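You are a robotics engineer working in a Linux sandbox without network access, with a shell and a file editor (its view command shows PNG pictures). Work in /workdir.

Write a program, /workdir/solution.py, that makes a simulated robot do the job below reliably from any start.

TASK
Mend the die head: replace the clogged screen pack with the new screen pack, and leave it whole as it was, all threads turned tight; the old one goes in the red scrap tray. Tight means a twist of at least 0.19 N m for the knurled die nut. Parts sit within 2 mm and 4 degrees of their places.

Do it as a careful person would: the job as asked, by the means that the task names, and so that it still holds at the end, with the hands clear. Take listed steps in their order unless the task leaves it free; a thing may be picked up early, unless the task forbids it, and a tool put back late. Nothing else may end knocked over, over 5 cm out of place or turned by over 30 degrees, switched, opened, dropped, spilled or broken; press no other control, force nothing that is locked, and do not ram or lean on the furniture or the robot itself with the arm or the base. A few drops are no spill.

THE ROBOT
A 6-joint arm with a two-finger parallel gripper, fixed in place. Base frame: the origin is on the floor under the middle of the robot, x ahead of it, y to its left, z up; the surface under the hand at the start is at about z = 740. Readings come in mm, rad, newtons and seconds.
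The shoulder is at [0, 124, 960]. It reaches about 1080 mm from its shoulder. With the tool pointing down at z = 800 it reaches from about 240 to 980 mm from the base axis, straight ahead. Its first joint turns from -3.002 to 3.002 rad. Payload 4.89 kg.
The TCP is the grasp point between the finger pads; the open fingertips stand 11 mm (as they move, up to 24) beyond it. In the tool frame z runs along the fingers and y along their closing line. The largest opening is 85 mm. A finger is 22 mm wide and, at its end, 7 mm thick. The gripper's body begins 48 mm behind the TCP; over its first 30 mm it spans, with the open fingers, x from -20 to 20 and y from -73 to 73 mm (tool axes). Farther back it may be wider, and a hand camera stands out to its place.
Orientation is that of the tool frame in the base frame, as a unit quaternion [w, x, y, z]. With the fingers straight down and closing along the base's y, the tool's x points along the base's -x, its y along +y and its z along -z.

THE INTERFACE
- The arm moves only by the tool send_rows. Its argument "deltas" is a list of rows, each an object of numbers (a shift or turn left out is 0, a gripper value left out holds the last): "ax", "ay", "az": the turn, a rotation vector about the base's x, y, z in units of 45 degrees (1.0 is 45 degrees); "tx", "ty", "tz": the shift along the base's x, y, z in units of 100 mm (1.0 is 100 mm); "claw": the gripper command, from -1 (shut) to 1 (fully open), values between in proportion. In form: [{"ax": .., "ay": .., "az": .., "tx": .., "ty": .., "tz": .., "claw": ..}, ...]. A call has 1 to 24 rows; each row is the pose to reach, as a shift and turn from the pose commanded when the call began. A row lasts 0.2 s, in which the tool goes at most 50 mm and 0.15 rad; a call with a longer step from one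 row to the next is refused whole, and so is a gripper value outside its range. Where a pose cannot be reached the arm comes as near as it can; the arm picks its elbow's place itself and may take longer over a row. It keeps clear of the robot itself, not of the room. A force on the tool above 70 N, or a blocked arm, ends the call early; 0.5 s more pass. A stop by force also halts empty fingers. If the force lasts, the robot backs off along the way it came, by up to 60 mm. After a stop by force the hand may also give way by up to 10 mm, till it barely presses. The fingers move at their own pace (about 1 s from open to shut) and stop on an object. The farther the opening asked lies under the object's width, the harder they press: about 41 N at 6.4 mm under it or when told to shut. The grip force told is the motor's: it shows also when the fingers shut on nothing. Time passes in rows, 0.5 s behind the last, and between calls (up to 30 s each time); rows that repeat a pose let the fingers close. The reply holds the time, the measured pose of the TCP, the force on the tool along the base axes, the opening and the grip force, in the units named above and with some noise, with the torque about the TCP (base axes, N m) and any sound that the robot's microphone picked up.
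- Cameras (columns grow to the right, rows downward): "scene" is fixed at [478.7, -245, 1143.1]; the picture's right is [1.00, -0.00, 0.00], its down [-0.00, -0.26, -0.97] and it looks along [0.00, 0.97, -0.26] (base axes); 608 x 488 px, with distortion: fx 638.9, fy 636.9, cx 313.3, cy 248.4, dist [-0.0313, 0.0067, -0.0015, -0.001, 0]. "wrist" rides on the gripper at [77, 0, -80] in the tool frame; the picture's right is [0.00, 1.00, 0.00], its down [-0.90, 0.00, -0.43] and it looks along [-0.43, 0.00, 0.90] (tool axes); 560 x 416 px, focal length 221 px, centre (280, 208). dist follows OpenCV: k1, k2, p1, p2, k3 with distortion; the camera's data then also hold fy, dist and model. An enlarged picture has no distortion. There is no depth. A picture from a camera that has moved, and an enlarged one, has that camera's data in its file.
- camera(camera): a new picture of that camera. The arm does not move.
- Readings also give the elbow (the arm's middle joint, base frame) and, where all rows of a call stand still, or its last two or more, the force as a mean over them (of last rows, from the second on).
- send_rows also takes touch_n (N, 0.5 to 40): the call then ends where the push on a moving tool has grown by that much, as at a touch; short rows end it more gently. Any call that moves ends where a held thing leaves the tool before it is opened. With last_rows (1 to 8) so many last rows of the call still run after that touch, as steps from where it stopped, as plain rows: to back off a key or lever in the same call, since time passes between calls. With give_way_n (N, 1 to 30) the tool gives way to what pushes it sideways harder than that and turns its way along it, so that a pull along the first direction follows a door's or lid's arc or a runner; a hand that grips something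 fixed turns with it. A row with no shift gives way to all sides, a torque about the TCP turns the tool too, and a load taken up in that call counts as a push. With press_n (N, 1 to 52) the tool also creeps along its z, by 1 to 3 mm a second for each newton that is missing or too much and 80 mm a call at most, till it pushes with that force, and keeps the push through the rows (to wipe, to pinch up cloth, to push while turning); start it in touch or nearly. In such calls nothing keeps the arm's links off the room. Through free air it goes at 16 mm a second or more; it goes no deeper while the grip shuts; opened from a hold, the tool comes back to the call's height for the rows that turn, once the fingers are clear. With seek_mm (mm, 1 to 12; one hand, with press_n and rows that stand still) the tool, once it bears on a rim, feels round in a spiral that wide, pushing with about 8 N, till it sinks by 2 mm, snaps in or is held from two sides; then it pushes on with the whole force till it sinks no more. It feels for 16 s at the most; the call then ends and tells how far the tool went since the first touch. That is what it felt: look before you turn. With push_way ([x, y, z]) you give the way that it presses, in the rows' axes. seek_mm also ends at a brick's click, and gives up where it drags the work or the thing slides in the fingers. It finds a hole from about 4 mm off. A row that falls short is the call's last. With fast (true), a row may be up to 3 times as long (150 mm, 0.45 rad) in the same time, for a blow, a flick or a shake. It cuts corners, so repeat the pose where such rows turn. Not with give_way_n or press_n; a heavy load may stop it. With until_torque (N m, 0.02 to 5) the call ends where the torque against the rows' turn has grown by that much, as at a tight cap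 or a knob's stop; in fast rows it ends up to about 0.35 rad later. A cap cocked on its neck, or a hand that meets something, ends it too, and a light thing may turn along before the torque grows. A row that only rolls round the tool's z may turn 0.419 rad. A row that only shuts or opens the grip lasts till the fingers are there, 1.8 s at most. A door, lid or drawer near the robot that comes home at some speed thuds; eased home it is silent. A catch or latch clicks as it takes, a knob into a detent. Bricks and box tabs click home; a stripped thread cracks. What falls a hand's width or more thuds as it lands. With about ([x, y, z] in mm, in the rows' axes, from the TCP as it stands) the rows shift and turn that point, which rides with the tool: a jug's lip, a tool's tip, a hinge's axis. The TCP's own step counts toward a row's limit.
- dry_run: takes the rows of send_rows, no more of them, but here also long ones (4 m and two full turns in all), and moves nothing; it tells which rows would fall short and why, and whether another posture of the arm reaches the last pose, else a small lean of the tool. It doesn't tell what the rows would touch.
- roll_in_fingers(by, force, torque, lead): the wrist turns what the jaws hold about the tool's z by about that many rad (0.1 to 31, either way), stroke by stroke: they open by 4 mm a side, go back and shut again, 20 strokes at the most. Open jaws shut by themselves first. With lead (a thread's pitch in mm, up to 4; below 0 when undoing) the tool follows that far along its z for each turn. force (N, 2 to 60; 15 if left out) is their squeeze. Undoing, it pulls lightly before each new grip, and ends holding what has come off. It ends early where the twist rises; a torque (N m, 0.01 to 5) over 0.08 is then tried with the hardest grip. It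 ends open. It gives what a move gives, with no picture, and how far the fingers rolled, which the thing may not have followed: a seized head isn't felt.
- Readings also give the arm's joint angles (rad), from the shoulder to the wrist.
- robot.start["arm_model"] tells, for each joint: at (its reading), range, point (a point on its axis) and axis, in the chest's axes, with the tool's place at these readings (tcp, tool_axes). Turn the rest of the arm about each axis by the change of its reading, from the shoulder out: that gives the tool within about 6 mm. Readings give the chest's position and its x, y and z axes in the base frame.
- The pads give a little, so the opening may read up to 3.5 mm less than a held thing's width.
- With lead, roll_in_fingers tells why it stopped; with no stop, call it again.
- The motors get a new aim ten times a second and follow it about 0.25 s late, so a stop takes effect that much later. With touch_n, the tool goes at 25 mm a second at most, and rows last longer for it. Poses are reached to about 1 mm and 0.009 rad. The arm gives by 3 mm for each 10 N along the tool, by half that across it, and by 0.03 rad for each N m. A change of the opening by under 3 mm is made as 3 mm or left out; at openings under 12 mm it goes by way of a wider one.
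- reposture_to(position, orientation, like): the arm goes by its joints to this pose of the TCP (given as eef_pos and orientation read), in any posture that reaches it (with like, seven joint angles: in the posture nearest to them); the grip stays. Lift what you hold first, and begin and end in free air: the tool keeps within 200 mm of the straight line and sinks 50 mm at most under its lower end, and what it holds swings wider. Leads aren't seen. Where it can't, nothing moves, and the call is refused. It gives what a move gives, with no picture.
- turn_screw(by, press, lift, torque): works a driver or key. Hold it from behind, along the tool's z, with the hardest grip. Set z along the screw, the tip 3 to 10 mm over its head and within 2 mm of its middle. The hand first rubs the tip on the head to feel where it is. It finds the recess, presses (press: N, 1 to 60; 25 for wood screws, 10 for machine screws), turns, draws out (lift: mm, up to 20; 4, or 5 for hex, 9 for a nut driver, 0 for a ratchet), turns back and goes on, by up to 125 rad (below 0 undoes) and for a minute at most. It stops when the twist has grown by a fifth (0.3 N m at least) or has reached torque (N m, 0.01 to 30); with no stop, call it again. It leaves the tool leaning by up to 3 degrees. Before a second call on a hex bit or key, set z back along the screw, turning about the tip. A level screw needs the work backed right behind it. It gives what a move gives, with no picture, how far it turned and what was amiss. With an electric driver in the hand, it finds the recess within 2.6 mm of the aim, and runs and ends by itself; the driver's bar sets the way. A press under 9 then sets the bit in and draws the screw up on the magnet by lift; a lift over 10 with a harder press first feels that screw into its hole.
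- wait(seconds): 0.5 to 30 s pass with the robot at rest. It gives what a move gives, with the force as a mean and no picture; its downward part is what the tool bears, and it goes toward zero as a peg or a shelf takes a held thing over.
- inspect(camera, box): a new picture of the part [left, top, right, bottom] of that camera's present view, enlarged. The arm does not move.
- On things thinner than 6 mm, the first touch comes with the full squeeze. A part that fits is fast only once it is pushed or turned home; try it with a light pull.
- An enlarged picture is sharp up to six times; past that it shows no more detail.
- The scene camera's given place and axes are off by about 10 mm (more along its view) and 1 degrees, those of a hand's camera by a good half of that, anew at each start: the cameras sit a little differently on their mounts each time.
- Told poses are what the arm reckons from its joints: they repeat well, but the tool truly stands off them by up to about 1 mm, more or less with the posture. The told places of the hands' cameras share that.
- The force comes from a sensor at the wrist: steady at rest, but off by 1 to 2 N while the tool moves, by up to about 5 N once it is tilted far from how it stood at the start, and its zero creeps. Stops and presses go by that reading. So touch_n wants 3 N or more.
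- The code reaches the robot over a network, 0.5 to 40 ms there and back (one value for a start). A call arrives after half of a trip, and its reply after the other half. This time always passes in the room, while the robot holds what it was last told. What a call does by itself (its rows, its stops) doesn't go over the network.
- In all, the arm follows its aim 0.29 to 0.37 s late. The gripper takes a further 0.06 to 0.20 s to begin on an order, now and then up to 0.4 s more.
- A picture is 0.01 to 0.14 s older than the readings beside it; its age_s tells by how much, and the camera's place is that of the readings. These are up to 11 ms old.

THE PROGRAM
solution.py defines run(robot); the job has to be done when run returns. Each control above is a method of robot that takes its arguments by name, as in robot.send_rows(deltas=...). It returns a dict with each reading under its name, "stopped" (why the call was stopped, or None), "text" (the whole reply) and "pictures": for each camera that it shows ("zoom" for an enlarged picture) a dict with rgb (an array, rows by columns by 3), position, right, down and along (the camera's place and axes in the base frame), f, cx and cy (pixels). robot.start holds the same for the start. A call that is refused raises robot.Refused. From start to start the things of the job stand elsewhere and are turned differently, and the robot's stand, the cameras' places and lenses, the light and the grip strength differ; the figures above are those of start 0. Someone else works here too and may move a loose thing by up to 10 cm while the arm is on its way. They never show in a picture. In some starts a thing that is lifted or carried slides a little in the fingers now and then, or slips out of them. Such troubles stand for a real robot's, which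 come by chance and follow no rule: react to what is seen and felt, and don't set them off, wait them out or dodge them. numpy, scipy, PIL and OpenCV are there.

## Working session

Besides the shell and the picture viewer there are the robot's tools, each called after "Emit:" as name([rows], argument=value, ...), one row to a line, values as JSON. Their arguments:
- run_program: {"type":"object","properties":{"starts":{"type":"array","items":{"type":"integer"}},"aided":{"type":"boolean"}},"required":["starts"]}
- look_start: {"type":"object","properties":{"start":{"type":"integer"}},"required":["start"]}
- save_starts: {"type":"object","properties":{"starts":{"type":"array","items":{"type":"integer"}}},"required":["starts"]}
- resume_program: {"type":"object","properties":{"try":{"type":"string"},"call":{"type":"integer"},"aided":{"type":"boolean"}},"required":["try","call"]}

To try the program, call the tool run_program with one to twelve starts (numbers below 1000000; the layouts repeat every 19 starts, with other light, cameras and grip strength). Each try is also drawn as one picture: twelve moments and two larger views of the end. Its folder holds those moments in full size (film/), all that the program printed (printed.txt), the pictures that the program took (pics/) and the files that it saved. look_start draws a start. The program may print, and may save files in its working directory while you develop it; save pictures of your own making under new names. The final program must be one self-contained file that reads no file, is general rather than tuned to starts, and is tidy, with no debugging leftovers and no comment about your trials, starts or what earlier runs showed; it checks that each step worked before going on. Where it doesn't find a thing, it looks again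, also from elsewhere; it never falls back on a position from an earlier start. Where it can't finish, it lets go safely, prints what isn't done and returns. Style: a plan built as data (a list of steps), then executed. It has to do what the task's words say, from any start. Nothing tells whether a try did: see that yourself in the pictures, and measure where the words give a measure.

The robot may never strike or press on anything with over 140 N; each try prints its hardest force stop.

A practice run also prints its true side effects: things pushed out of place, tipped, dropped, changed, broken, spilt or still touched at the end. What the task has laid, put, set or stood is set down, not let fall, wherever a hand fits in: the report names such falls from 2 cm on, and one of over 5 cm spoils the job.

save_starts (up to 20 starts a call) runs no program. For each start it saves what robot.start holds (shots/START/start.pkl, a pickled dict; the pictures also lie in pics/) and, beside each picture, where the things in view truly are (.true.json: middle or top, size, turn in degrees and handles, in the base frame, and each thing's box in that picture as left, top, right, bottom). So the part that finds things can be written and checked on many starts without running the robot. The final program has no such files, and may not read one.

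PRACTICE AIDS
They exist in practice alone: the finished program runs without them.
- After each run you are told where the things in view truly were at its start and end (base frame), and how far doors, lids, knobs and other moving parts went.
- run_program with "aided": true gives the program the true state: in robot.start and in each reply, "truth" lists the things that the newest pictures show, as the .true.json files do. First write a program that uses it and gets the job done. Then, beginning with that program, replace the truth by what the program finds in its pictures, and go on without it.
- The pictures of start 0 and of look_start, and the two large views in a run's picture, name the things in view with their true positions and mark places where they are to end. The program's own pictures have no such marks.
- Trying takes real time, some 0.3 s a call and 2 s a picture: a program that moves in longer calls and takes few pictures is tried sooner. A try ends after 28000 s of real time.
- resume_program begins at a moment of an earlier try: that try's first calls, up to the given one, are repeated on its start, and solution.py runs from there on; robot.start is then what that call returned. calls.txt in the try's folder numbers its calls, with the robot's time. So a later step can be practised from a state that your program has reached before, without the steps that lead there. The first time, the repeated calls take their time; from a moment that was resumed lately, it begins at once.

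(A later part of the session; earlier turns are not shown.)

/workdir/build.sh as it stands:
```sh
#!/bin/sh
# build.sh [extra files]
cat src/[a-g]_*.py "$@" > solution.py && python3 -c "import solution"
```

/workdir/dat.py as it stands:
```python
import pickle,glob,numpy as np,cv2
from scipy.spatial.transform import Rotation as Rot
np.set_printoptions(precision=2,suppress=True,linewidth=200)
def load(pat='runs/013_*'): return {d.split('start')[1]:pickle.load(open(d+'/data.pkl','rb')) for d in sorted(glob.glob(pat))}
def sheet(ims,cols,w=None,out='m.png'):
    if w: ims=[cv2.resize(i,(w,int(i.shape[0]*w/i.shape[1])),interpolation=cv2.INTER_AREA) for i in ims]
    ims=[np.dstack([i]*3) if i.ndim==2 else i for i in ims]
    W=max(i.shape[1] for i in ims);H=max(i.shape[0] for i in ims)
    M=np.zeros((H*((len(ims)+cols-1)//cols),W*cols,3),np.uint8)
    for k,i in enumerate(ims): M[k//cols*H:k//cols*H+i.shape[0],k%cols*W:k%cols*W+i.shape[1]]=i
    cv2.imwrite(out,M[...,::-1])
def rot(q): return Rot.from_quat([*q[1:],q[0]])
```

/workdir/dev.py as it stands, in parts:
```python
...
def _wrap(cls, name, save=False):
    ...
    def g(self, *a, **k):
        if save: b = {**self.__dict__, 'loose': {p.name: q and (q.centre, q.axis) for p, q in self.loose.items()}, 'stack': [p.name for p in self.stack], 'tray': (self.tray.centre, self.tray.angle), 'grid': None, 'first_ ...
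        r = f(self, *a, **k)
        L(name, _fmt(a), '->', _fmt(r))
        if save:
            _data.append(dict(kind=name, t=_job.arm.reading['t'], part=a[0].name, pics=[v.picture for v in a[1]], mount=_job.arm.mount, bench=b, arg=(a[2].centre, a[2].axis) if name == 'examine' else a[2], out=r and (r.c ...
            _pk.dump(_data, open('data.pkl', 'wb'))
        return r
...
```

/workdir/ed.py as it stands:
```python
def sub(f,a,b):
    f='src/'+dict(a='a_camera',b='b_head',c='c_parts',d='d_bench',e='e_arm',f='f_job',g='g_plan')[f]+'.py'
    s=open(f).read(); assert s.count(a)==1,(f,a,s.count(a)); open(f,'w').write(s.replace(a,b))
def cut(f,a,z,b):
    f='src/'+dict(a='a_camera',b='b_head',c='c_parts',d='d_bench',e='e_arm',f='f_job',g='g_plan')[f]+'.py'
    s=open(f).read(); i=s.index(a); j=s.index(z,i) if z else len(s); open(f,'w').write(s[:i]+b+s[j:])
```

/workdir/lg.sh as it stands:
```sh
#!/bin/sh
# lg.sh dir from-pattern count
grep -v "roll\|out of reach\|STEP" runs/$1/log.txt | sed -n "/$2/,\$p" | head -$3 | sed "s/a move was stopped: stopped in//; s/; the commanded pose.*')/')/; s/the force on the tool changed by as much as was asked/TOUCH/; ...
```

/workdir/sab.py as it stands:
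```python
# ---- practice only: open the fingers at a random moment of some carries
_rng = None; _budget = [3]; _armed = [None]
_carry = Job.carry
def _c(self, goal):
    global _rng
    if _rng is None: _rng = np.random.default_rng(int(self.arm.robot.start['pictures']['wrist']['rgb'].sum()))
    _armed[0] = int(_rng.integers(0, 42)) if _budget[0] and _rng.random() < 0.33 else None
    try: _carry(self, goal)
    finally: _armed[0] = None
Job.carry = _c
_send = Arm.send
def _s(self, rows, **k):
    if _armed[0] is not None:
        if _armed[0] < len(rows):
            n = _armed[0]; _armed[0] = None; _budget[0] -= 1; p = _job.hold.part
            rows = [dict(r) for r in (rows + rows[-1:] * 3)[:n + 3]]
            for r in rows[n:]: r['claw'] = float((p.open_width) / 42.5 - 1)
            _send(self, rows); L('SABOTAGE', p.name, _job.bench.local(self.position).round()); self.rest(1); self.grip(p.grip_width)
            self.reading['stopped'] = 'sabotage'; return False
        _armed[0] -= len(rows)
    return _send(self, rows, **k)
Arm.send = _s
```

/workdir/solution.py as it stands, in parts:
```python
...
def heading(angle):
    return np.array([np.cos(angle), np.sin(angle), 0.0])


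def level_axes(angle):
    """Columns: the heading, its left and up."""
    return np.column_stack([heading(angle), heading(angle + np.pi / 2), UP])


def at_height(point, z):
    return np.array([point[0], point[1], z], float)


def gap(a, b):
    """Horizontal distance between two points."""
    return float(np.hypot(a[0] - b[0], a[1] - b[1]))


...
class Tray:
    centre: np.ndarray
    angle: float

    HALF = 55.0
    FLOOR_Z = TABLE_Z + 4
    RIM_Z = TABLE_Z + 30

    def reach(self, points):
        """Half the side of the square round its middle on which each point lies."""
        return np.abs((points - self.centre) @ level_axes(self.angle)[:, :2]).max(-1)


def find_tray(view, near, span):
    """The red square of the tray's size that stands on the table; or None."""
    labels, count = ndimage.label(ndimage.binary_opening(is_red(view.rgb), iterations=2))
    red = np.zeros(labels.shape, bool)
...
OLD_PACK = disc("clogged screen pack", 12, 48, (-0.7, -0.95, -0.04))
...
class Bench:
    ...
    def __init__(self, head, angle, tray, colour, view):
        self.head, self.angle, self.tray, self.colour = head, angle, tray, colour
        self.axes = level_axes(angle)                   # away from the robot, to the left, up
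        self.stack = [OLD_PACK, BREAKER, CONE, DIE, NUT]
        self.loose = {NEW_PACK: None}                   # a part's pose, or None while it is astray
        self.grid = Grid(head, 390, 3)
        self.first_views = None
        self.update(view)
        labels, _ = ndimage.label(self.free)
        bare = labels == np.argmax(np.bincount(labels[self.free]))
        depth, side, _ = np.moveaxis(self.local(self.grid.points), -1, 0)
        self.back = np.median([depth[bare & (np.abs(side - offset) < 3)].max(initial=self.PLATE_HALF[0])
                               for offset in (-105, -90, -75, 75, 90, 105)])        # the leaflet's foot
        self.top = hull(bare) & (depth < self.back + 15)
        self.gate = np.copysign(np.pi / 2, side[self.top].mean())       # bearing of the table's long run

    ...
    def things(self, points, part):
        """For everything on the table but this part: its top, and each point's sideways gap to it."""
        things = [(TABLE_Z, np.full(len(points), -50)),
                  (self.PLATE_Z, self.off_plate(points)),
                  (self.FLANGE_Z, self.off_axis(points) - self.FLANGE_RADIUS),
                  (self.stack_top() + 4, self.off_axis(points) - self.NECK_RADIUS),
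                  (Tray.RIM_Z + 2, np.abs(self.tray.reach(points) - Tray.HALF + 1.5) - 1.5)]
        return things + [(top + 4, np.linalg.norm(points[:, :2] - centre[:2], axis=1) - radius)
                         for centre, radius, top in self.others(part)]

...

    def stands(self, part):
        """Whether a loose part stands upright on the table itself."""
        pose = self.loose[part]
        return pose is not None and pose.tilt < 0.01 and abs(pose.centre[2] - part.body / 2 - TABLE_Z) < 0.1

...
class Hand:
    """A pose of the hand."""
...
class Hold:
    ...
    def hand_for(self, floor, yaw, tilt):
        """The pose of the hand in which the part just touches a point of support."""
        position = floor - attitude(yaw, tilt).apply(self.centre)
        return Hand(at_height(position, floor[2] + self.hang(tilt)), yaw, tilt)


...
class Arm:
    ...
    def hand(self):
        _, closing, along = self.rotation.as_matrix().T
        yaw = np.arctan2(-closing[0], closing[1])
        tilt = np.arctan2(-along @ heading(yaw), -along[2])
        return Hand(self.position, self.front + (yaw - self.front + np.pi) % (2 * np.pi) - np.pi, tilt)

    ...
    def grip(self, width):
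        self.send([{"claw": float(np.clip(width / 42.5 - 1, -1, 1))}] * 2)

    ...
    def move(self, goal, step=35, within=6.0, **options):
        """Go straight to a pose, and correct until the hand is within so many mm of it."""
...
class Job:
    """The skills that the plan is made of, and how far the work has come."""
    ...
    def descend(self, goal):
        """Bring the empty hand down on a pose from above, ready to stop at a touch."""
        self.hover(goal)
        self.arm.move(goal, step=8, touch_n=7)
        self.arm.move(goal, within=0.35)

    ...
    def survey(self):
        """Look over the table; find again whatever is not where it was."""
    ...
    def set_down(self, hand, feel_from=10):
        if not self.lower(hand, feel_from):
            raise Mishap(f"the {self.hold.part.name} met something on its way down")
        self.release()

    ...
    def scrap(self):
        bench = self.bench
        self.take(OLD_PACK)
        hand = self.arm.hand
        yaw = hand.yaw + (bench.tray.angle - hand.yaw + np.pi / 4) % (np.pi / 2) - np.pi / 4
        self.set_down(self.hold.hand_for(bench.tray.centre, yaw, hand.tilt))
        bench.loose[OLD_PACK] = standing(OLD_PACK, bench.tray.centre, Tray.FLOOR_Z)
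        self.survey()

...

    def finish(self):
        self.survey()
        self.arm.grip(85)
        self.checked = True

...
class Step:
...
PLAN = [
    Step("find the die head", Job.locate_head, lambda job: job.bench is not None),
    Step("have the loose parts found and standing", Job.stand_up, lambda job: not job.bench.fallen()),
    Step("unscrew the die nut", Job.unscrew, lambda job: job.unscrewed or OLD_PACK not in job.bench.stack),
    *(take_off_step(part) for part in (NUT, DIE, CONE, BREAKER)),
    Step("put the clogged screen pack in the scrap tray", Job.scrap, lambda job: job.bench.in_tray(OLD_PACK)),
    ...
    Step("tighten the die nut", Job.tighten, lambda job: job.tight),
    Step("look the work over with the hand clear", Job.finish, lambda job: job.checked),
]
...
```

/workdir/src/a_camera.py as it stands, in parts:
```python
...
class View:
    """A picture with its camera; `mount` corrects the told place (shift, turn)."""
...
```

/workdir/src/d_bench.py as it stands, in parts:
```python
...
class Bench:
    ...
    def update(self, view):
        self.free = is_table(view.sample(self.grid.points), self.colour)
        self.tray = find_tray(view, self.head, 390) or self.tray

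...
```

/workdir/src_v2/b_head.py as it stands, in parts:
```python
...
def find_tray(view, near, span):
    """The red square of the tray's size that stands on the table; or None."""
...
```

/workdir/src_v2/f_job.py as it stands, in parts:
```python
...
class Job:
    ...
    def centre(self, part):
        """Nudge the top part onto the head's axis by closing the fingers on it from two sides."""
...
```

```bash
cd /workdir; ls runs/023_start5009 runs/023_start5009/film; ls runs/023_start5009/pics | wc -l; python3 - <<'E'
from dat import *
ims=[]
for d in sorted(glob.glob('runs/023_*')):
    im=cv2.imread(d+'/film.png')[600:,690:1230,::-1].copy(); cv2.putText(im,d[-4:],(5,25),0,.8,(255,255,255),2); ims.append(im)
sheet(ims,4,380)
E
head -5 runs/023_start5009/calls.txt
```

```text
runs/023_start5009:
calls.txt
film
film.png
pics
printed.txt
solution.py

runs/023_start5009/film:
00_0s.png
01_33s.png
02_93s.png
03_135s.png
04_216s.png
05_299s.png
06_483s.png
07_697s.png
08_863s.png
09_1010s.png
10_1245s.png
11_1391s.png
162
1 0.1 s camera
2 4.4 s send_rows
3 4.5 s camera
4 5.6 s dry_run
5 5.7 s dry_run
```

View /workdir/m.png

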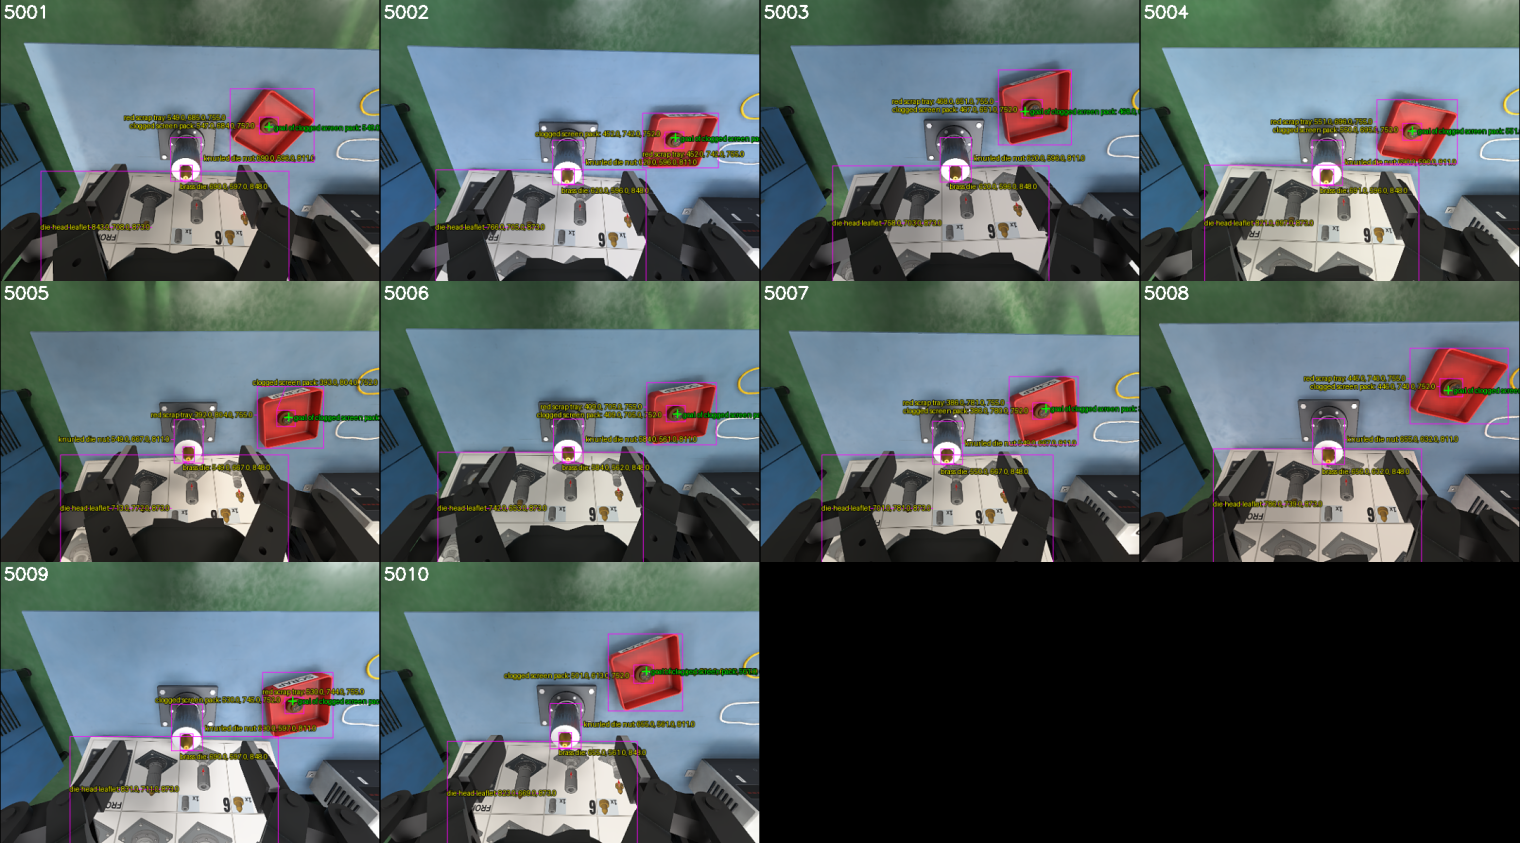

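```bash
cd /workdir; ls runs/023_start5009/pics | head -8; python3 - <<'E'
from lp import *
import json
ims=[]
for f in sorted(glob.glob('runs/023_start5009/pics/*wrist*.png')+glob.glob('runs/023_start5009/pics/*wrist*.jpg')):
    try: j=json.load(open(f[:-4]+'.json'))
    except Exception as e: j=None
    im=cv2.imread(f)[...,::-1].copy()
    if j is None: print(f); continue
    p={k:np.array(j[k]) for k in ('position','right','down','along')}; p.update(f=j['f'],cx=j['cx'],cy=j['cy'],rgb=im)
    t=find_tray(View(p),np.array([690,597,740.]),390)
    print(f.split('/')[-1],p['position'].round(),t and (t.centre[:2].round(),round(np.degrees(t.angle))))
E
```

```text
000_scene.json
000_scene.png
000_wrist.json
000_wrist.png
001_scene.json
001_scene.png
003_wrist.json
003_wrist.png
000_wrist.png [ 505.   36. 1182.] None
003_wrist.png [ 408.  509. 1130.] (array([559., 718.]), 45)
022_wrist.png [ 588.  498. 1029.] (array([554., 720.]), 45)
026_wrist.png [ 590.  497. 1030.] (array([555., 720.]), 45)
029_wrist.png [ 485.  601. 1030.] (array([558., 717.]), 45)
033_wrist.png [ 579.  722. 1030.] (array([549., 709.]), 45)
038_wrist.png [ 816.  485. 1029.] (array([546., 726.]), 45)
041_wrist.png [ 696.  389. 1029.] (array([551., 724.]), 45)
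153_wrist.png [ 590.  495. 1029.] (array([555., 720.]), 45)
182_wrist.png [ 590.  496. 1030.] (array([555., 720.]), 45)
213_wrist.png [ 591.  497. 1030.] (array([554., 720.]), 45)
244_wrist.png [ 590.  496. 1029.] (array([555., 720.]), 45)
276_wrist.png [ 590.  496. 1029.] (array([535., 750.]), 63)
280_wrist.png [ 484.  602. 1030.] (array([538., 746.]), 63)
283_wrist.png [ 581.  721. 1030.] (array([531., 738.]), 63)
287_wrist.png [ 815.  485. 1030.] (array([525., 758.]), 63)
290_wrist.png [ 696.  390. 1030.] None
304_wrist.png [ 591.  496. 1030.] (array([535., 750.]), 63)
357_wrist.png [ 591.  496. 1029.] (array([535., 750.]), 63)
360_wrist.png [ 484.  603. 1030.] (array([538., 746.]), 63)
363_wrist.png [ 581.  721. 1030.] (array([531., 739.]), 63)
367_wrist.png [ 816.  485. 1030.] (array([524., 758.]), 63)
371_wrist.png [ 696.  390. 1029.] None
385_wrist.png [ 590.  497. 1030.] (array([536., 750.]), 63)
390_wrist.png [ 590.  496. 1029.] (array([535., 751.]), 63)
438_wrist.png [ 591.  496. 1030.] (array([535., 750.]), 63)
441_wrist.png [ 484.  604. 1029.] (array([538., 746.]), 63)
444_wrist.png [ 580.  721. 1030.] (array([530., 739.]), 63)
448_wrist.png [ 816.  485. 1030.] (array([525., 758.]), 63)
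451_wrist.png [ 696.  389. 1029.] None
465_wrist.png [ 590.  495. 1030.] (array([535., 751.]), 63)
469_wrist.png [ 590.  496. 1030.] (array([535., 751.]), 63)
495_wrist.png [ 590.  496. 1029.] (array([535., 751.]), 63)
498_wrist.png [ 484.  603. 1030.] (array([538., 747.]), 63)
502_wrist.png [ 581.  722. 1030.] (array([531., 739.]), 63)
506_wrist.png [ 815.  485. 1030.] (array([525., 758.]), 63)
509_wrist.png [ 696.  389. 1029.] None
523_wrist.png [ 590.  496. 1029.] (array([535., 750.]), 63)
543_wrist.png [ 591.  496. 1029.] (array([535., 751.]), 63)
547_wrist.png [ 590.  496. 1029.] (array([535., 750.]), 63)
579_wrist.png [ 590.  495. 1029.] (array([536., 750.]), 63)
619_wrist.png [ 591.  496. 1028.] (array([536., 750.]), 63)
655_wrist.png [ 590.  496. 1030.] (array([535., 751.]), 63)
658_wrist.png [ 484.  602. 1030.] (array([538., 746.]), 63)
661_wrist.png [ 581.  721. 1030.] (array([532., 738.]), 63)
666_wrist.png [ 816.  486. 1030.] (array([526., 757.]), 63)
669_wrist.png [ 696.  390. 1030.] None
682_wrist.png [ 590.  496. 1030.] (array([535., 750.]), 63)
726_wrist.png [ 590.  496. 1030.] (array([535., 751.]), 63)
770_wrist.png [ 590.  496. 1029.] (array([535., 750.]), 63)
896_wrist.png [ 590.  495. 1029.] (array([535., 750.]), 63)
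```

```bash
cd /workdir; python3 - <<'E'
from dat import *
d='runs/023_start5009/'
ims=[cv2.imread(d+'pics/%s_wrist.png'%n)[20:300,80:520,::-1] for n in (244,276,357,438,495,655)]
sheet(ims,3,500)
E
sed -n 225,262p runs/023_start5009/calls.txt | tr '\n' ';'
```

```text
225 361.1 s send_rows;226 362.1 s send_rows;227 363.2 s send_rows;228 364.2 s send_rows;229 365.2 s send_rows;230 370.3 s send_rows;231 375.3 s send_rows;232 380.3 s send_rows;233 382.3 s send_rows;234 383.3 s send_rows;235 384.4 s send_rows;236 386.6 s send_rows;237 386.6 s dry_run;238 388.1 s send_rows;239 388.1 s camera;240 388.8 s dry_run;241 390.4 s send_rows;242 390.5 s camera;243 390.5 s dry_run;244 394.0 s send_rows;245 394.0 s camera;246 394.1 s dry_run;247 399.1 s send_rows;248 400.5 s send_rows;249 400.6 s camera;250 400.6 s dry_run;251 404.0 s send_rows;252 404.1 s camera;253 434.1 s dry_run;254 436.6 s send_rows;255 436.6 s inspect;256 436.6 s dry_run;257 438.1 s send_rows;258 438.1 s inspect;259 438.1 s dry_run;260 439.8 s send_rows;261 439.8 s inspect;262 453.3 s send_rows;
```

View /workdir/m.png

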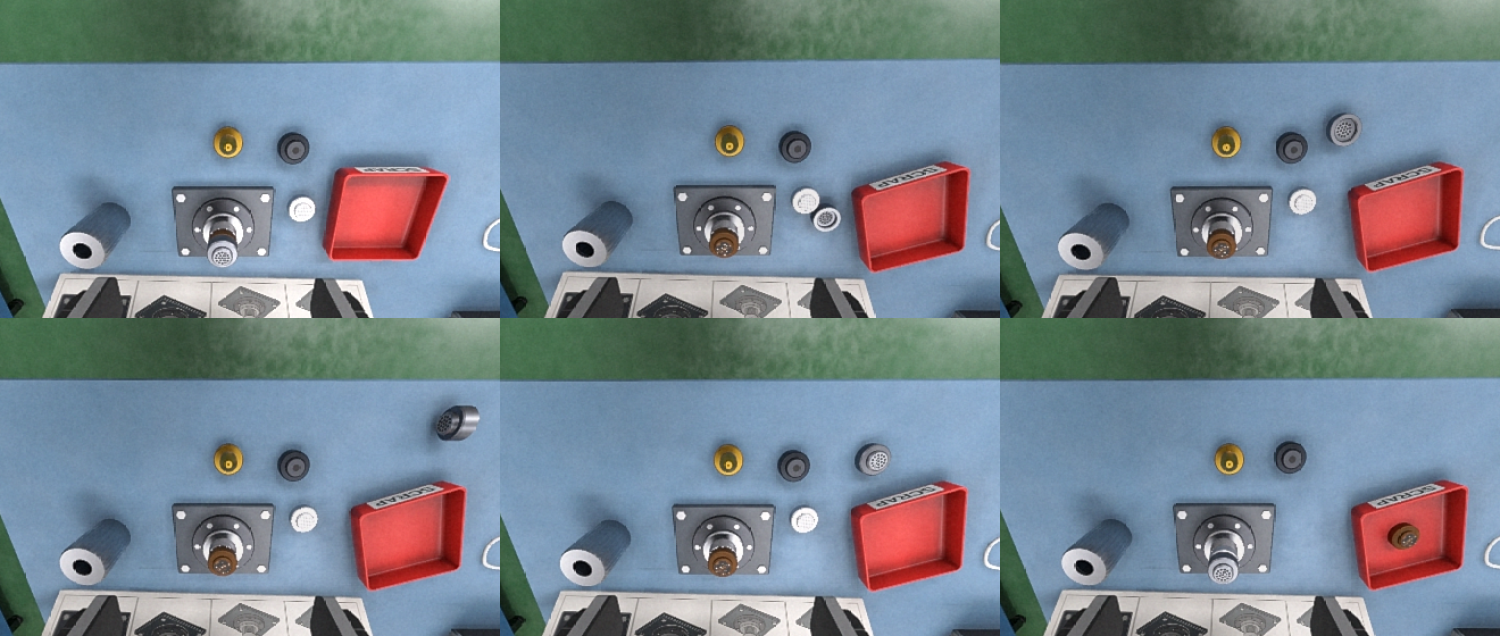

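```bash
cd /workdir; cp solution.py solution_v2_10of10.txt; python3 - <<'E'
from ed import *
sub('b','''        return np.abs((points - self.centre) @ level_axes(self.angle)[:, :2]).max(-1)
''','''        return np.abs((points - self.centre) @ level_axes(self.angle)[:, :2]).max(-1)

    def square_to(self, angle):
        """The nearest angle that is in line with its walls."""
        return angle + (self.angle - angle + np.pi / 4) % (np.pi / 2) - np.pi / 4
''')
sub('b','    HALF = 55.0\n','    HALF, WALL = 55.0, 53.5         # from its middle to the outside and to the middle of a wall\n')
sub('d','''(Tray.RIM_Z + 2, np.abs(self.tray.reach(points) - Tray.HALF + 1.5) - 1.5)]''','''(Tray.RIM_Z + 2, np.abs(self.tray.reach(points) - Tray.WALL) - (Tray.HALF - Tray.WALL))]''')
sub('d','''        self.update(view)
''','''        self.update(view)
        self.tray_home = self.tray
''')
sub('d','''    def stands(self, part):''','''    def tray_in_place(self):
        home = self.tray_home
        return gap(self.tray.centre, home.centre) < 42 and abs(self.tray.square_to(home.angle) - home.angle) < 0.45

    def stands(self, part):''')
sub('f','''        yaw = hand.yaw + (bench.tray.angle - hand.yaw + np.pi / 4) % (np.pi / 2) - np.pi / 4
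        self.set_down(self.hold.hand_for(bench.tray.centre, yaw, hand.tilt))
''','''        self.set_down(self.hold.hand_for(bench.tray.centre, bench.tray.square_to(hand.yaw), hand.tilt))
''')
sub('f','''    def finish(self):
        self.survey()
        self.arm.grip(85)
''','''    def return_tray(self):
        """Slide the tray back to where it stood, by its front wall."""
        arm, bench = self.arm, self.bench

        def at_wall(tray, yaw):
            yaw = tray.square_to(yaw)
            return Hand(at_height(tray.centre - Tray.WALL * heading(yaw + bench.gate), Tray.RIM_Z + 11), yaw)

        self.survey()
        start = at_wall(bench.tray, bench.angle - bench.gate)
        arm.grip(24)
        self.descend(start)
        arm.grip(0)
        arm.move(at_wall(bench.tray_home, start.yaw), step=4, touch_n=12)
        arm.grip(24)
        if OLD_PACK in bench.loose:
            bench.loose[OLD_PACK] = None
        self.survey()

    def finish(self):
        self.survey()
''')
sub('f','''        if OLD_PACK in bench.loose:
            bench.loose[OLD_PACK] = None
''','')
sub('g','''    Step("look the work over''','''    Step("have the scrap tray in its place", Job.return_tray, lambda job: job.bench.tray_in_place()),
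    Step("look the work over''')
s=open('dev.py').read().replace("'grid': None,","'grid': None, 'tray_home': None,"); open('dev.py','w').write(s)
E
cat > /tmp/x.py <<'E'
def _off(job):
    b = job.bench; t = b.tray
    b.tray_home = Tray(t.centre + b.axes @ [-25, 50, 0], t.angle + 0.55); print('want', b.tray_home.centre.round(), np.degrees(b.tray_home.angle)); job.tight = True
PLAN[:] = [PLAN[0], Step('off', _off, lambda job: job.tight), PLAN[-2], PLAN[-1]]
E
./build.sh dev.py /tmp/x.py
```

```text
(no output)
```

Emit:
run_program(starts=[4013,4015,4020,4022], aided=true)

```text
start 4013: the program ran to its end; ended at 87 s after 63 calls; force stops 0; side effects: none; picture: runs/024_start4013/film.png
truly, at the start (base frame, mm): new screen pack middle [728.0, 494.0, 748.0], turned 27.0 degrees; brass die middle [690.0, 596.0, 848.0], turned -45.0 degrees; knurled die nut middle [690.0, 596.0, 811.0], turned -45.0 degrees; die scrap top [549.0, 685.0, 744.0], turned -74.0 degrees
truly, at the end (base frame, mm): new screen pack middle [728.0, 494.0, 748.0], turned 27.0 degrees; brass die middle [690.0, 596.0, 848.0], turned -45.0 degrees; knurled die nut middle [690.0, 596.0, 811.0], turned -45.0 degrees; die scrap top [495.0, 702.0, 744.0], turned -43.0 degrees; die head leaflet middle [843.0, 708.0, 873.0], turned -47.0 degrees; red scrap tray middle [495.0, 702.0, 755.0], turned -43.0 degrees
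want [494. 702. 744.] 47.45807420186081
done: the die head is whole, with the new screen pack in it

start 4015: the program ran to its end; ended at 87 s after 62 calls; force stops 0; side effects: none; picture: runs/024_start4015/film.png
truly, at the start (base frame, mm): new screen pack middle [591.0, 489.0, 748.0], turned 60.0 degrees; brass die middle [620.0, 596.0, 848.0], turned -45.0 degrees; knurled die nut middle [620.0, 596.0, 811.0], turned -45.0 degrees; die scrap top [468.0, 651.0, 744.0], turned -29.0 degrees
truly, at the end (base frame, mm): new screen pack middle [591.0, 489.0, 748.0], turned 60.0 degrees; brass die middle [620.0, 596.0, 848.0], turned -45.0 degrees; knurled die nut middle [620.0, 596.0, 811.0], turned -45.0 degrees; die scrap top [415.0, 669.0, 744.0], turned 2.0 degrees; die head leaflet middle [758.0, 703.0, 873.0], turned -42.0 degrees; red scrap tray middle [415.0, 669.0, 755.0], turned 2.0 degrees
want [416. 669. 744.] 92.15492497853316
done: the die head is whole, with the new screen pack in it

start 4020: the program ran to its end; ended at 89 s after 62 calls; force stops 0; side effects: none; picture: runs/024_start4020/film.png
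truly, at the start (base frame, mm): new screen pack middle [747.0, 564.0, 748.0], turned 80.0 degrees; brass die middle [655.0, 632.0, 848.0], turned -45.0 degrees; knurled die nut middle [655.0, 632.0, 811.0], turned -45.0 degrees; die scrap top [445.0, 740.0, 744.0], turned -59.0 degrees; red scrap tray middle [445.0, 740.0, 755.0], turned -59.0 degrees
truly, at the end (base frame, mm): new screen pack middle [747.0, 564.0, 748.0], turned 80.0 degrees; brass die middle [655.0, 632.0, 848.0], turned -45.0 degrees; knurled die nut middle [655.0, 632.0, 811.0], turned -45.0 degrees; die scrap top [391.0, 756.0, 744.0], turned -28.0 degrees; die head leaflet middle [786.0, 739.0, 873.0], turned -46.0 degrees; red scrap tray middle [391.0, 756.0, 755.0], turned -28.0 degrees
want [391. 756. 744.] 62.476433386125954
done: the die head is whole, with the new screen pack in it

start 4022: the program ran to its end; ended at 86 s after 62 calls; force stops 0; side effects: none; picture: runs/024_start4022/film.png
truly, at the start (base frame, mm): new screen pack middle [790.0, 423.0, 748.0], turned 82.0 degrees; brass die middle [655.0, 561.0, 848.0], turned -45.0 degrees; knurled die nut middle [655.0, 561.0, 811.0], turned -45.0 degrees; die scrap top [501.0, 613.0, 744.0], turned -24.0 degrees
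truly, at the end (base frame, mm): new screen pack middle [790.0, 423.0, 748.0], turned 82.0 degrees; brass die middle [655.0, 561.0, 848.0], turned -45.0 degrees; knurled die nut middle [655.0, 561.0, 811.0], turned -45.0 degrees; die scrap top [447.0, 630.0, 744.0], turned 8.0 degrees; red scrap tray middle [447.0, 630.0, 755.0], turned 8.0 degrees; die head leaflet middle [823.0, 669.0, 873.0], turned -46.0 degrees
want [449. 630. 744.] 98.08398305348435
done: the die head is whole, with the new screen pack in it
```

```bash
cd /workdir; ./build.sh dev.py sab.py
```

```text
(no output)
```

Emit:
run_program(starts=[4015,4018,4024,4025,4026,4027,4028,4029], aided=true)

```text
start 4015: the program ran to its end; ended at 1627 s after 912 calls; force stops 0; side effects: none; picture: runs/025_start4015/film.png
truly, at the start (base frame, mm): new screen pack middle [591.0, 489.0, 748.0], turned 60.0 degrees; brass die middle [620.0, 596.0, 848.0], turned -45.0 degrees; knurled die nut middle [620.0, 596.0, 811.0], turned -45.0 degrees; die scrap top [468.0, 651.0, 744.0], turned -29.0 degrees
truly, at the end (base frame, mm): brass die middle [620.0, 596.0, 848.0], turned -34.0 degrees; knurled die nut middle [620.0, 596.0, 811.0], turned 89.0 degrees; clogged screen pack middle [469.0, 651.0, 752.0], turned -29.0 degrees; die scrap top [469.0, 651.0, 744.0], turned -29.0 degrees; red scrap tray middle [469.0, 651.0, 755.0], turned -29.0 degrees; die head leaflet middle [764.0, 708.0, 873.0], turned -43.0 degrees
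take off the die nut: a move was stopped: sabotage
have the loose parts found and standing: a move was stopped: stopped in row 17: the force on the tool changed by as much as was asked; the commanded pose now lies on the row's line, as far along as the tool got
seat the brass die: a move was stopped: sabotage
nut tightened to 0.51 N m
done: the die head is whole, with the new screen pack in it

start 4018: the program ran to its end; ended at 1519 s after 866 calls; force stops 0; side effects: none; picture: runs/025_start4018/film.png
truly, at the start (base frame, mm): new screen pack middle [627.0, 455.0, 748.0], turned -31.0 degrees; brass die middle [584.0, 561.0, 848.0], turned -45.0 degrees; knurled die nut middle [584.0, 561.0, 811.0], turned -45.0 degrees
truly, at the end (base frame, mm): brass die middle [585.0, 561.0, 848.0], turned 173.0 degrees; knurled die nut middle [584.0, 561.0, 811.0], turned 46.0 degrees; clogged screen pack middle [410.0, 707.0, 752.0], turned -33.0 degrees; die scrap top [409.0, 706.0, 744.0], turned -34.0 degrees; die head leaflet middle [748.0, 654.0, 873.0], turned -47.0 degrees; red scrap tray middle [409.0, 706.0, 755.0], turned -34.0 degrees
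take off the die nut: a move was stopped: sabotage
take off the brass die: a move was stopped: sabotage
have the loose parts found and standing: a move was stopped: sabotage
nut tightened to 0.67 N m
done: the die head is whole, with the new screen pack in it

start 4024: the program ran to its end; ended at 1988 s after 1142 calls; force stops 0; side effects: die screen old on the floor; picture: runs/025_start4024/film.png
truly, at the start (base frame, mm): new screen pack middle [625.0, 491.0, 748.0], turned 23.0 degrees; brass die middle [584.0, 632.0, 848.0], turned -45.0 degrees; knurled die nut middle [584.0, 632.0, 811.0], turned -45.0 degrees; die scrap top [449.0, 745.0, 744.0], turned -58.0 degrees
truly, at the end (base frame, mm): new screen pack middle [535.0, 540.0, 748.0], turned -52.0 degrees; breaker plate middle [663.0, 557.0, 749.0], turned 135.0 degrees; flow cone middle [464.0, 620.0, 750.0], turned 14.0 degrees; brass die middle [567.0, 476.0, 758.0], turned 48.0 degrees; knurled die nut middle [716.0, 512.0, 777.0], turned -60.0 degrees; die scrap top [454.0, 344.0, 4.0], turned 42.0 degrees; die head leaflet middle [660.0, 810.0, 873.0], turned -41.0 degrees
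seat the new screen pack: a move was stopped: sabotage
have the loose parts found and standing: a move was stopped: sabotage
seat the new screen pack: a move was stopped: sabotage
put the clogged screen pack in the scrap tray: the clogged screen pack is not to be seen
put the clogged screen pack in the scrap tray: the clogged screen pack is not to be seen
put the clogged screen pack in the scrap tray: the clogged screen pack is not to be seen
put the clogged screen pack in the scrap tray: the clogged screen pack is not to be seen
put the clogged screen pack in the scrap tray: the clogged screen pack is not to be seen
put the clogged screen pack in the scrap tray: the clogged screen pack is not to be seen
put the clogged screen pack in the scrap tray: the clogged screen pack is not to be seen
put the clogged screen pack in the scrap tray: the clogged screen pack is not to be seen
put the clogged screen pack in the scrap tray: the clogged screen pack is not to be seen
put the clogged screen pack in the scrap tray: the clogged screen pack is not to be seen
put the clogged screen pack in the scrap tray: the clogged screen pack is not to be seen
NOT DONE: put the clogged screen pack in the scrap tray; seat the new screen pack; seat the breaker plate; seat the flow cone; seat the brass die; seat the die nut; tighten the die nut; look the work over with the hand clear

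start 4025: the program ran to its end; ended at 831 s after 533 calls; force stops 0; side effects: none; picture: runs/025_start4025/film.png
truly, at the start (base frame, mm): new screen pack middle [664.0, 384.0, 748.0], turned 146.0 degrees; brass die middle [655.0, 561.0, 848.0], turned -45.0 degrees; knurled die nut middle [655.0, 561.0, 811.0], turned -45.0 degrees; die scrap top [447.0, 645.0, 744.0], turned -30.0 degrees
truly, at the end (base frame, mm): new screen pack middle [655.0, 561.0, 796.0], turned 10.0 degrees; brass die middle [655.0, 561.0, 848.0], turned -45.0 degrees; knurled die nut middle [655.0, 561.0, 811.0], turned 134.0 degrees; clogged screen pack middle [447.0, 646.0, 752.0], turned -30.0 degrees; die scrap top [447.0, 645.0, 744.0], turned -30.0 degrees; die head leaflet middle [766.0, 684.0, 873.0], turned -49.0 degrees; red scrap tray middle [447.0, 645.0, 755.0], turned -30.0 degrees
nut tightened to 0.58 N m
done: the die head is whole, with the new screen pack in it

start 4026: the program ran to its end; ended at 1350 s after 862 calls; force stops 0; side effects: none; picture: runs/025_start4026/film.png
truly, at the start (base frame, mm): new screen pack middle [565.0, 470.0, 748.0], turned -117.0 degrees; brass die middle [514.0, 632.0, 848.0], turned -45.0 degrees; knurled die nut middle [514.0, 632.0, 811.0], turned -45.0 degrees; die scrap top [371.0, 688.0, 744.0], turned -14.0 degrees
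truly, at the end (base frame, mm): brass die middle [514.0, 632.0, 848.0], turned -2.0 degrees; knurled die nut middle [514.0, 632.0, 811.0], turned 119.0 degrees; clogged screen pack middle [371.0, 688.0, 752.0], turned -14.0 degrees; die scrap top [371.0, 688.0, 744.0], turned -14.0 degrees; red scrap tray middle [371.0, 688.0, 755.0], turned -14.0 degrees; die head leaflet middle [602.0, 802.0, 873.0], turned -44.0 degrees
take off the brass die: a move was stopped: sabotage
take off the flow cone: a move was stopped: sabotage
seat the brass die: a move was stopped: sabotage
seat the brass die: the brass die is no longer where it was seen
nut tightened to 0.43 N m
done: the die head is whole, with the new screen pack in it

start 4027: the program ran to its end; ended at 1371 s after 789 calls; force stops 0; side effects: none; picture: runs/025_start4027/film.png
truly, at the start (base frame, mm): new screen pack middle [641.0, 427.0, 748.0], turned 53.0 degrees; brass die middle [655.0, 561.0, 848.0], turned -45.0 degrees; knurled die nut middle [655.0, 561.0, 811.0], turned -45.0 degrees; die scrap top [487.0, 692.0, 744.0], turned -71.0 degrees
truly, at the end (base frame, mm): brass die middle [656.0, 561.0, 848.0], turned -6.0 degrees; knurled die nut middle [655.0, 561.0, 811.0], turned 135.0 degrees; clogged screen pack middle [485.0, 690.0, 752.0], turned -71.0 degrees; die scrap top [487.0, 692.0, 744.0], turned -71.0 degrees; die head leaflet middle [789.0, 673.0, 873.0], turned -41.0 degrees; red scrap tray middle [487.0, 692.0, 755.0], turned -71.0 degrees
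take off the brass die: a move was stopped: sabotage
take off the breaker plate: a move was stopped: sabotage
seat the breaker plate: a move was stopped: sabotage
nut tightened to 0.66 N m
done: the die head is whole, with the new screen pack in it

start 4028: the program ran to its end; ended at 4114 s after 1337 calls; force stops 0; side effects: none; picture: runs/025_start4028/film.png
truly, at the start (base frame, mm): new screen pack middle [472.0, 508.0, 748.0], turned 119.0 degrees; brass die middle [584.0, 561.0, 848.0], turned -45.0 degrees; knurled die nut middle [584.0, 561.0, 811.0], turned -45.0 degrees; die scrap top [408.0, 652.0, 744.0], turned -30.0 degrees
truly, at the end (base frame, mm): new screen pack middle [472.0, 508.0, 748.0], turned 119.0 degrees; breaker plate middle [584.0, 561.0, 809.0], turned -45.0 degrees; flow cone middle [584.0, 561.0, 824.0], turned -45.0 degrees; brass die middle [585.0, 561.0, 848.0], turned -45.0 degrees; knurled die nut middle [265.0, 1036.0, 763.0], turned 128.0 degrees; clogged screen pack middle [584.0, 561.0, 796.0], turned -45.0 degrees; die scrap top [280.0, 644.0, 744.0], turned -15.0 degrees; red scrap tray middle [280.0, 644.0, 755.0], turned -15.0 degrees; yellow sensor lead middle [205.0, 817.0, 743.0]; white sensor lead middle [279.0, 892.0, 743.0]; yellow sensor plug middle [85.0, 906.0, 746.0], turned -139.0 degrees; yellow sensor plug middle [116.0, 937.0, 746.0], turned -139.0 degrees; white sensor plug middle [159.0, 980.0, 746.0], turned -166.0 degrees; white sensor plug middle [190.0, 1012.0, 746.0], turned 81.0 degrees; die head leaflet middle [724.0, 703.0, 873.0], turned -51.0 degrees
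take off the die nut: a move was stopped: sabotage
have the loose parts found and standing: the die nut is not to be seen
have the loose parts found and standing: the die nut is not to be seen
have the loose parts found and standing: the die nut is not to be seen
have the loose parts found and standing: the die nut is not to be seen
have the loose parts found and standing: the die nut is not to be seen
have the loose parts found and standing: the die nut is not to be seen
have the loose parts found and standing: the die nut is not to be seen
have the loose parts found and standing: the die nut is not to be seen
have the loose parts found and standing: the die nut is not to be seen
have the loose parts found and standing: the die nut is not to be seen
have the loose parts found and standing: the die nut is not to be seen
NOT DONE: have the loose parts found and standing; take off the brass die; take off the flow cone; take off the breaker plate; put the clogged screen pack in the scrap tray; seat the new screen pack; seat the breaker plate; seat the flow cone; seat the brass die; seat the die nut; tighten the die nut; have the scrap tray in its place; look the work over with the hand clear

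start 4029: the program ran to its end; ended at 1561 s after 925 calls; force stops 0; side effects: none; picture: runs/025_start4029/film.png
truly, at the start (base frame, mm): new screen pack middle [621.0, 477.0, 748.0], turned 150.0 degrees; brass die middle [549.0, 667.0, 848.0], turned -45.0 degrees; knurled die nut middle [549.0, 667.0, 811.0], turned -45.0 degrees; die scrap top [384.0, 770.0, 744.0], turned -45.0 degrees
truly, at the end (base frame, mm): brass die middle [549.0, 667.0, 848.0], turned -44.0 degrees; knurled die nut middle [549.0, 667.0, 811.0], turned 43.0 degrees; clogged screen pack middle [372.0, 777.0, 752.0], turned -44.0 degrees; die scrap top [360.0, 783.0, 744.0], turned -33.0 degrees; die head leaflet middle [692.0, 769.0, 873.0], turned -48.0 degrees; red scrap tray middle [360.0, 783.0, 755.0], turned -33.0 degrees
take off the die nut: a move was stopped: sabotage
take off the breaker plate: a move was stopped: sabotage
seat the die nut: a move was stopped: sabotage
nut tightened to 0.60 N m
done: the die head is whole, with the new screen pack in it
```

```bash
cd /workdir; ./lg.sh 025_start4024 "SABOTAGE" 48 190
```

```text
 452.1 SABOTAGE new screen pack [-45. 22. 50.]
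 455.1 MISHAP ('a move was stopped: sabotage') Hand([537.8 615.8 789.4] 20 0) w 23.5 ['seat', 'set_down', '_lower', 'lower', '_c', 'carry', 'move']
 488.8 feel (886.00) -> 793.10
 509.9 search (new screen pack ()) -> Pose([548.8 569. 751. ] tilt 180 az 0 s 0.80*1.00)
 540.0 examine (new screen pack Pose([548.8 569. 751. ] tilt 180 az 0 s 0.80*1.00)) -> Pose([548.7 568.9 751. ] tilt 180 az 5 s 0.60*1.00)
 560.2 best_grasp (new screen pack) -> (Hand([556.6 573.5 768.5] 30 30) Hold([-0.8 -0. 19.8] [-0.5 -0. 0.87]))
 578.3 parking ((-0.19 -0.79 0.79)) -> ([599.8 494.01 740. ] Hand([598.6 489.6 773.5] 75 -11))
 589.2 lower new screen pack Hand([598.6 489.6 773.5] 75 -11) off [-0.61 0.14 -0.38] True
 612.1 search (new screen pack ()) -> Pose([608.8 506. 751. ] tilt 180 az 0 s 0.83*1.00)
 644.1 examine (new screen pack Pose([608.8 506. 751. ] tilt 180 az 0 s 0.83*1.00)) -> Pose([607.5 506.4 751. ] tilt 180 az 1 s 0.58*1.00)
 665.4 best_grasp (new screen pack) -> (Hand([610.9 493.9 767. ] 105 -45) Hold([ 2.1 0. 20.4] [ 0.71 -0. 0.71]))
 684.0 parking ((0.79 -0.79 0.79)) -> ([653.8 449.01 740. ] Hand([642.5 460.3 768.9] 135 45))
 694.7 lower new screen pack Hand([642.5 460.3 768.9] 135 45) off [ 0.07 0.09 -0.14] True
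 721.2 search (new screen pack ()) -> Pose([470.8 848. 756. ] tilt 90 az 45 s 0.52*1.00)
 747.8 examine (new screen pack Pose([470.8 848. 756. ] tilt 90 az 45 s 0.52*1.00)) -> Pose([480.5 845.1 754.5] tilt 117 az -149 s 0.37*0.91)
 747.8 search (new screen pack  -> Pose([653.8 449. 756. ] tilt 90 az -45 s 0.47*1.00)
 784.4 examine (new screen pack Pose([653.8 449. 756. ] tilt 90 az -45 s 0.47*1.00)) -> Pose([654.2 449.3 756. ] tilt 90 az -45 s 0.50*0.95)
 800.0 confirm new screen pack s 0.38
 802.8 confirm new screen pack s 0.40
 802.8 best_grasp (new screen pack) -> (Hand([663.3 440. 768.9] 135 -45) Hold([-0. 0. 18.3] [ 0.71 -0. -0.71]))
 820.4 parking ((0.79)) -> ([617.8 503.01 740. ] Hand([608.7 512.2 765. ] 135 45))
 823.0 SABOTAGE new screen pack [ -77. -171. 57.]
 826.0 MISHAP ('a move was stopped: sabotage') Hand([650.9 456.3 796.7] 135 -24) w 24.4 ['stand_up', 'take_off', 'park', '_lower', 'lower', '_c', 'carry', 'move']
 861.5 feel (886.00) -> 793.00
 882.7 search (new screen pack ()) -> Pose([635.8 470. 746. ] tilt 0 az 0 s 0.79*1.00)
 906.8 examine (new screen pack Pose([635.8 470. 746. ] tilt 0 az 0 s 0.79*1.00)) -> Pose([634.6 469.4 746. ] tilt 0 az 0 s 0.68*1.00)
 922.1 best_grasp (new screen pack) -> (Hand([634.6 469.4 766.3] 75 0) Hold([ 0. 0. 20.3] [-0. 0. -1.]))
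 935.5 lastlook new screen pack shift [0.1 0.22 0. ] s 0.74
 957.4 SABOTAGE new screen pack [-1. 54. 88.]
 960.4 MISHAP ('a move was stopped: sabotage') Hand([546.2 669.5 828.4] -45 -0) w 23.5 ['seat', 'set_down', '_lower', 'lower', '_c', 'carry', 'move']
 999.0 feel (886.00) -> 793.20
1020.1 search (new screen pack ()) -> Pose([506.8 698. 751. ] tilt 180 az 0 s 0.82*1.00)
1050.3 examine (new screen pack Pose([506.8 698. 751. ] tilt 180 az 0 s 0.82*1.00)) -> Pose([504.7 697.7 751. ] tilt 180 az -9 s 0.61*1.00)
1063.0 best_grasp (new screen pack) -> (Hand([493.5 691.3 767. ] 30 -45) Hold([ 2.1 -0. 20.4] [ 0.71 -0. 0.71]))
1080.9 parking ((0.79 -0.79 0.79)) -> ([572.8 503.01 740. ] Hand([561.5 514.3 768.9] 135 45))
1089.4 lower new screen pack Hand([561.5 514.3 768.9] 135 45) off [-0.13 0.29 28.96] False
1090.9 heard thud
1097.8 confirm brass die s 0.00
1097.8 confirm clogged screen pack s 0.00
1113.9 search (brass die ()) -> Pose([566.8 476. 745. ] tilt 0 az 0 s 0.76*1.00)
1120.2 examine (brass die Pose([566.8 476. 745. ] tilt 0 az 0 s 0.76*1.00)) -> Pose([568. 476.3 745. ] tilt 0 az 0 s 0.65*0.99)
1120.2 search (clogged screen pack ()) -> None
1120.2 search (new screen pack ()) -> Pose([611.8 497. 751. ] tilt 180 az 0 s 0.82*1.00)
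1156.1 examine (new screen pack Pose([611.8 497. 751. ] tilt 180 az 0 s 0.82*1.00)) -> Pose([611.7 496. 751. ] tilt 180 az 4 s 0.59*1.00)
1188.9 search (clogged screen pack ()) -> None
1208.9 search (clogged screen pack ()) -> None
1208.9 best_grasp (new screen pack) -> (Hand([611.7 496. 769.3] 60 0) Hold([ 0. -0. 18.3] [ 0. -0. 1.]))
1220.2 lastlook new screen pack shift [-0.23 -0.09 0. ] s 0.62
```

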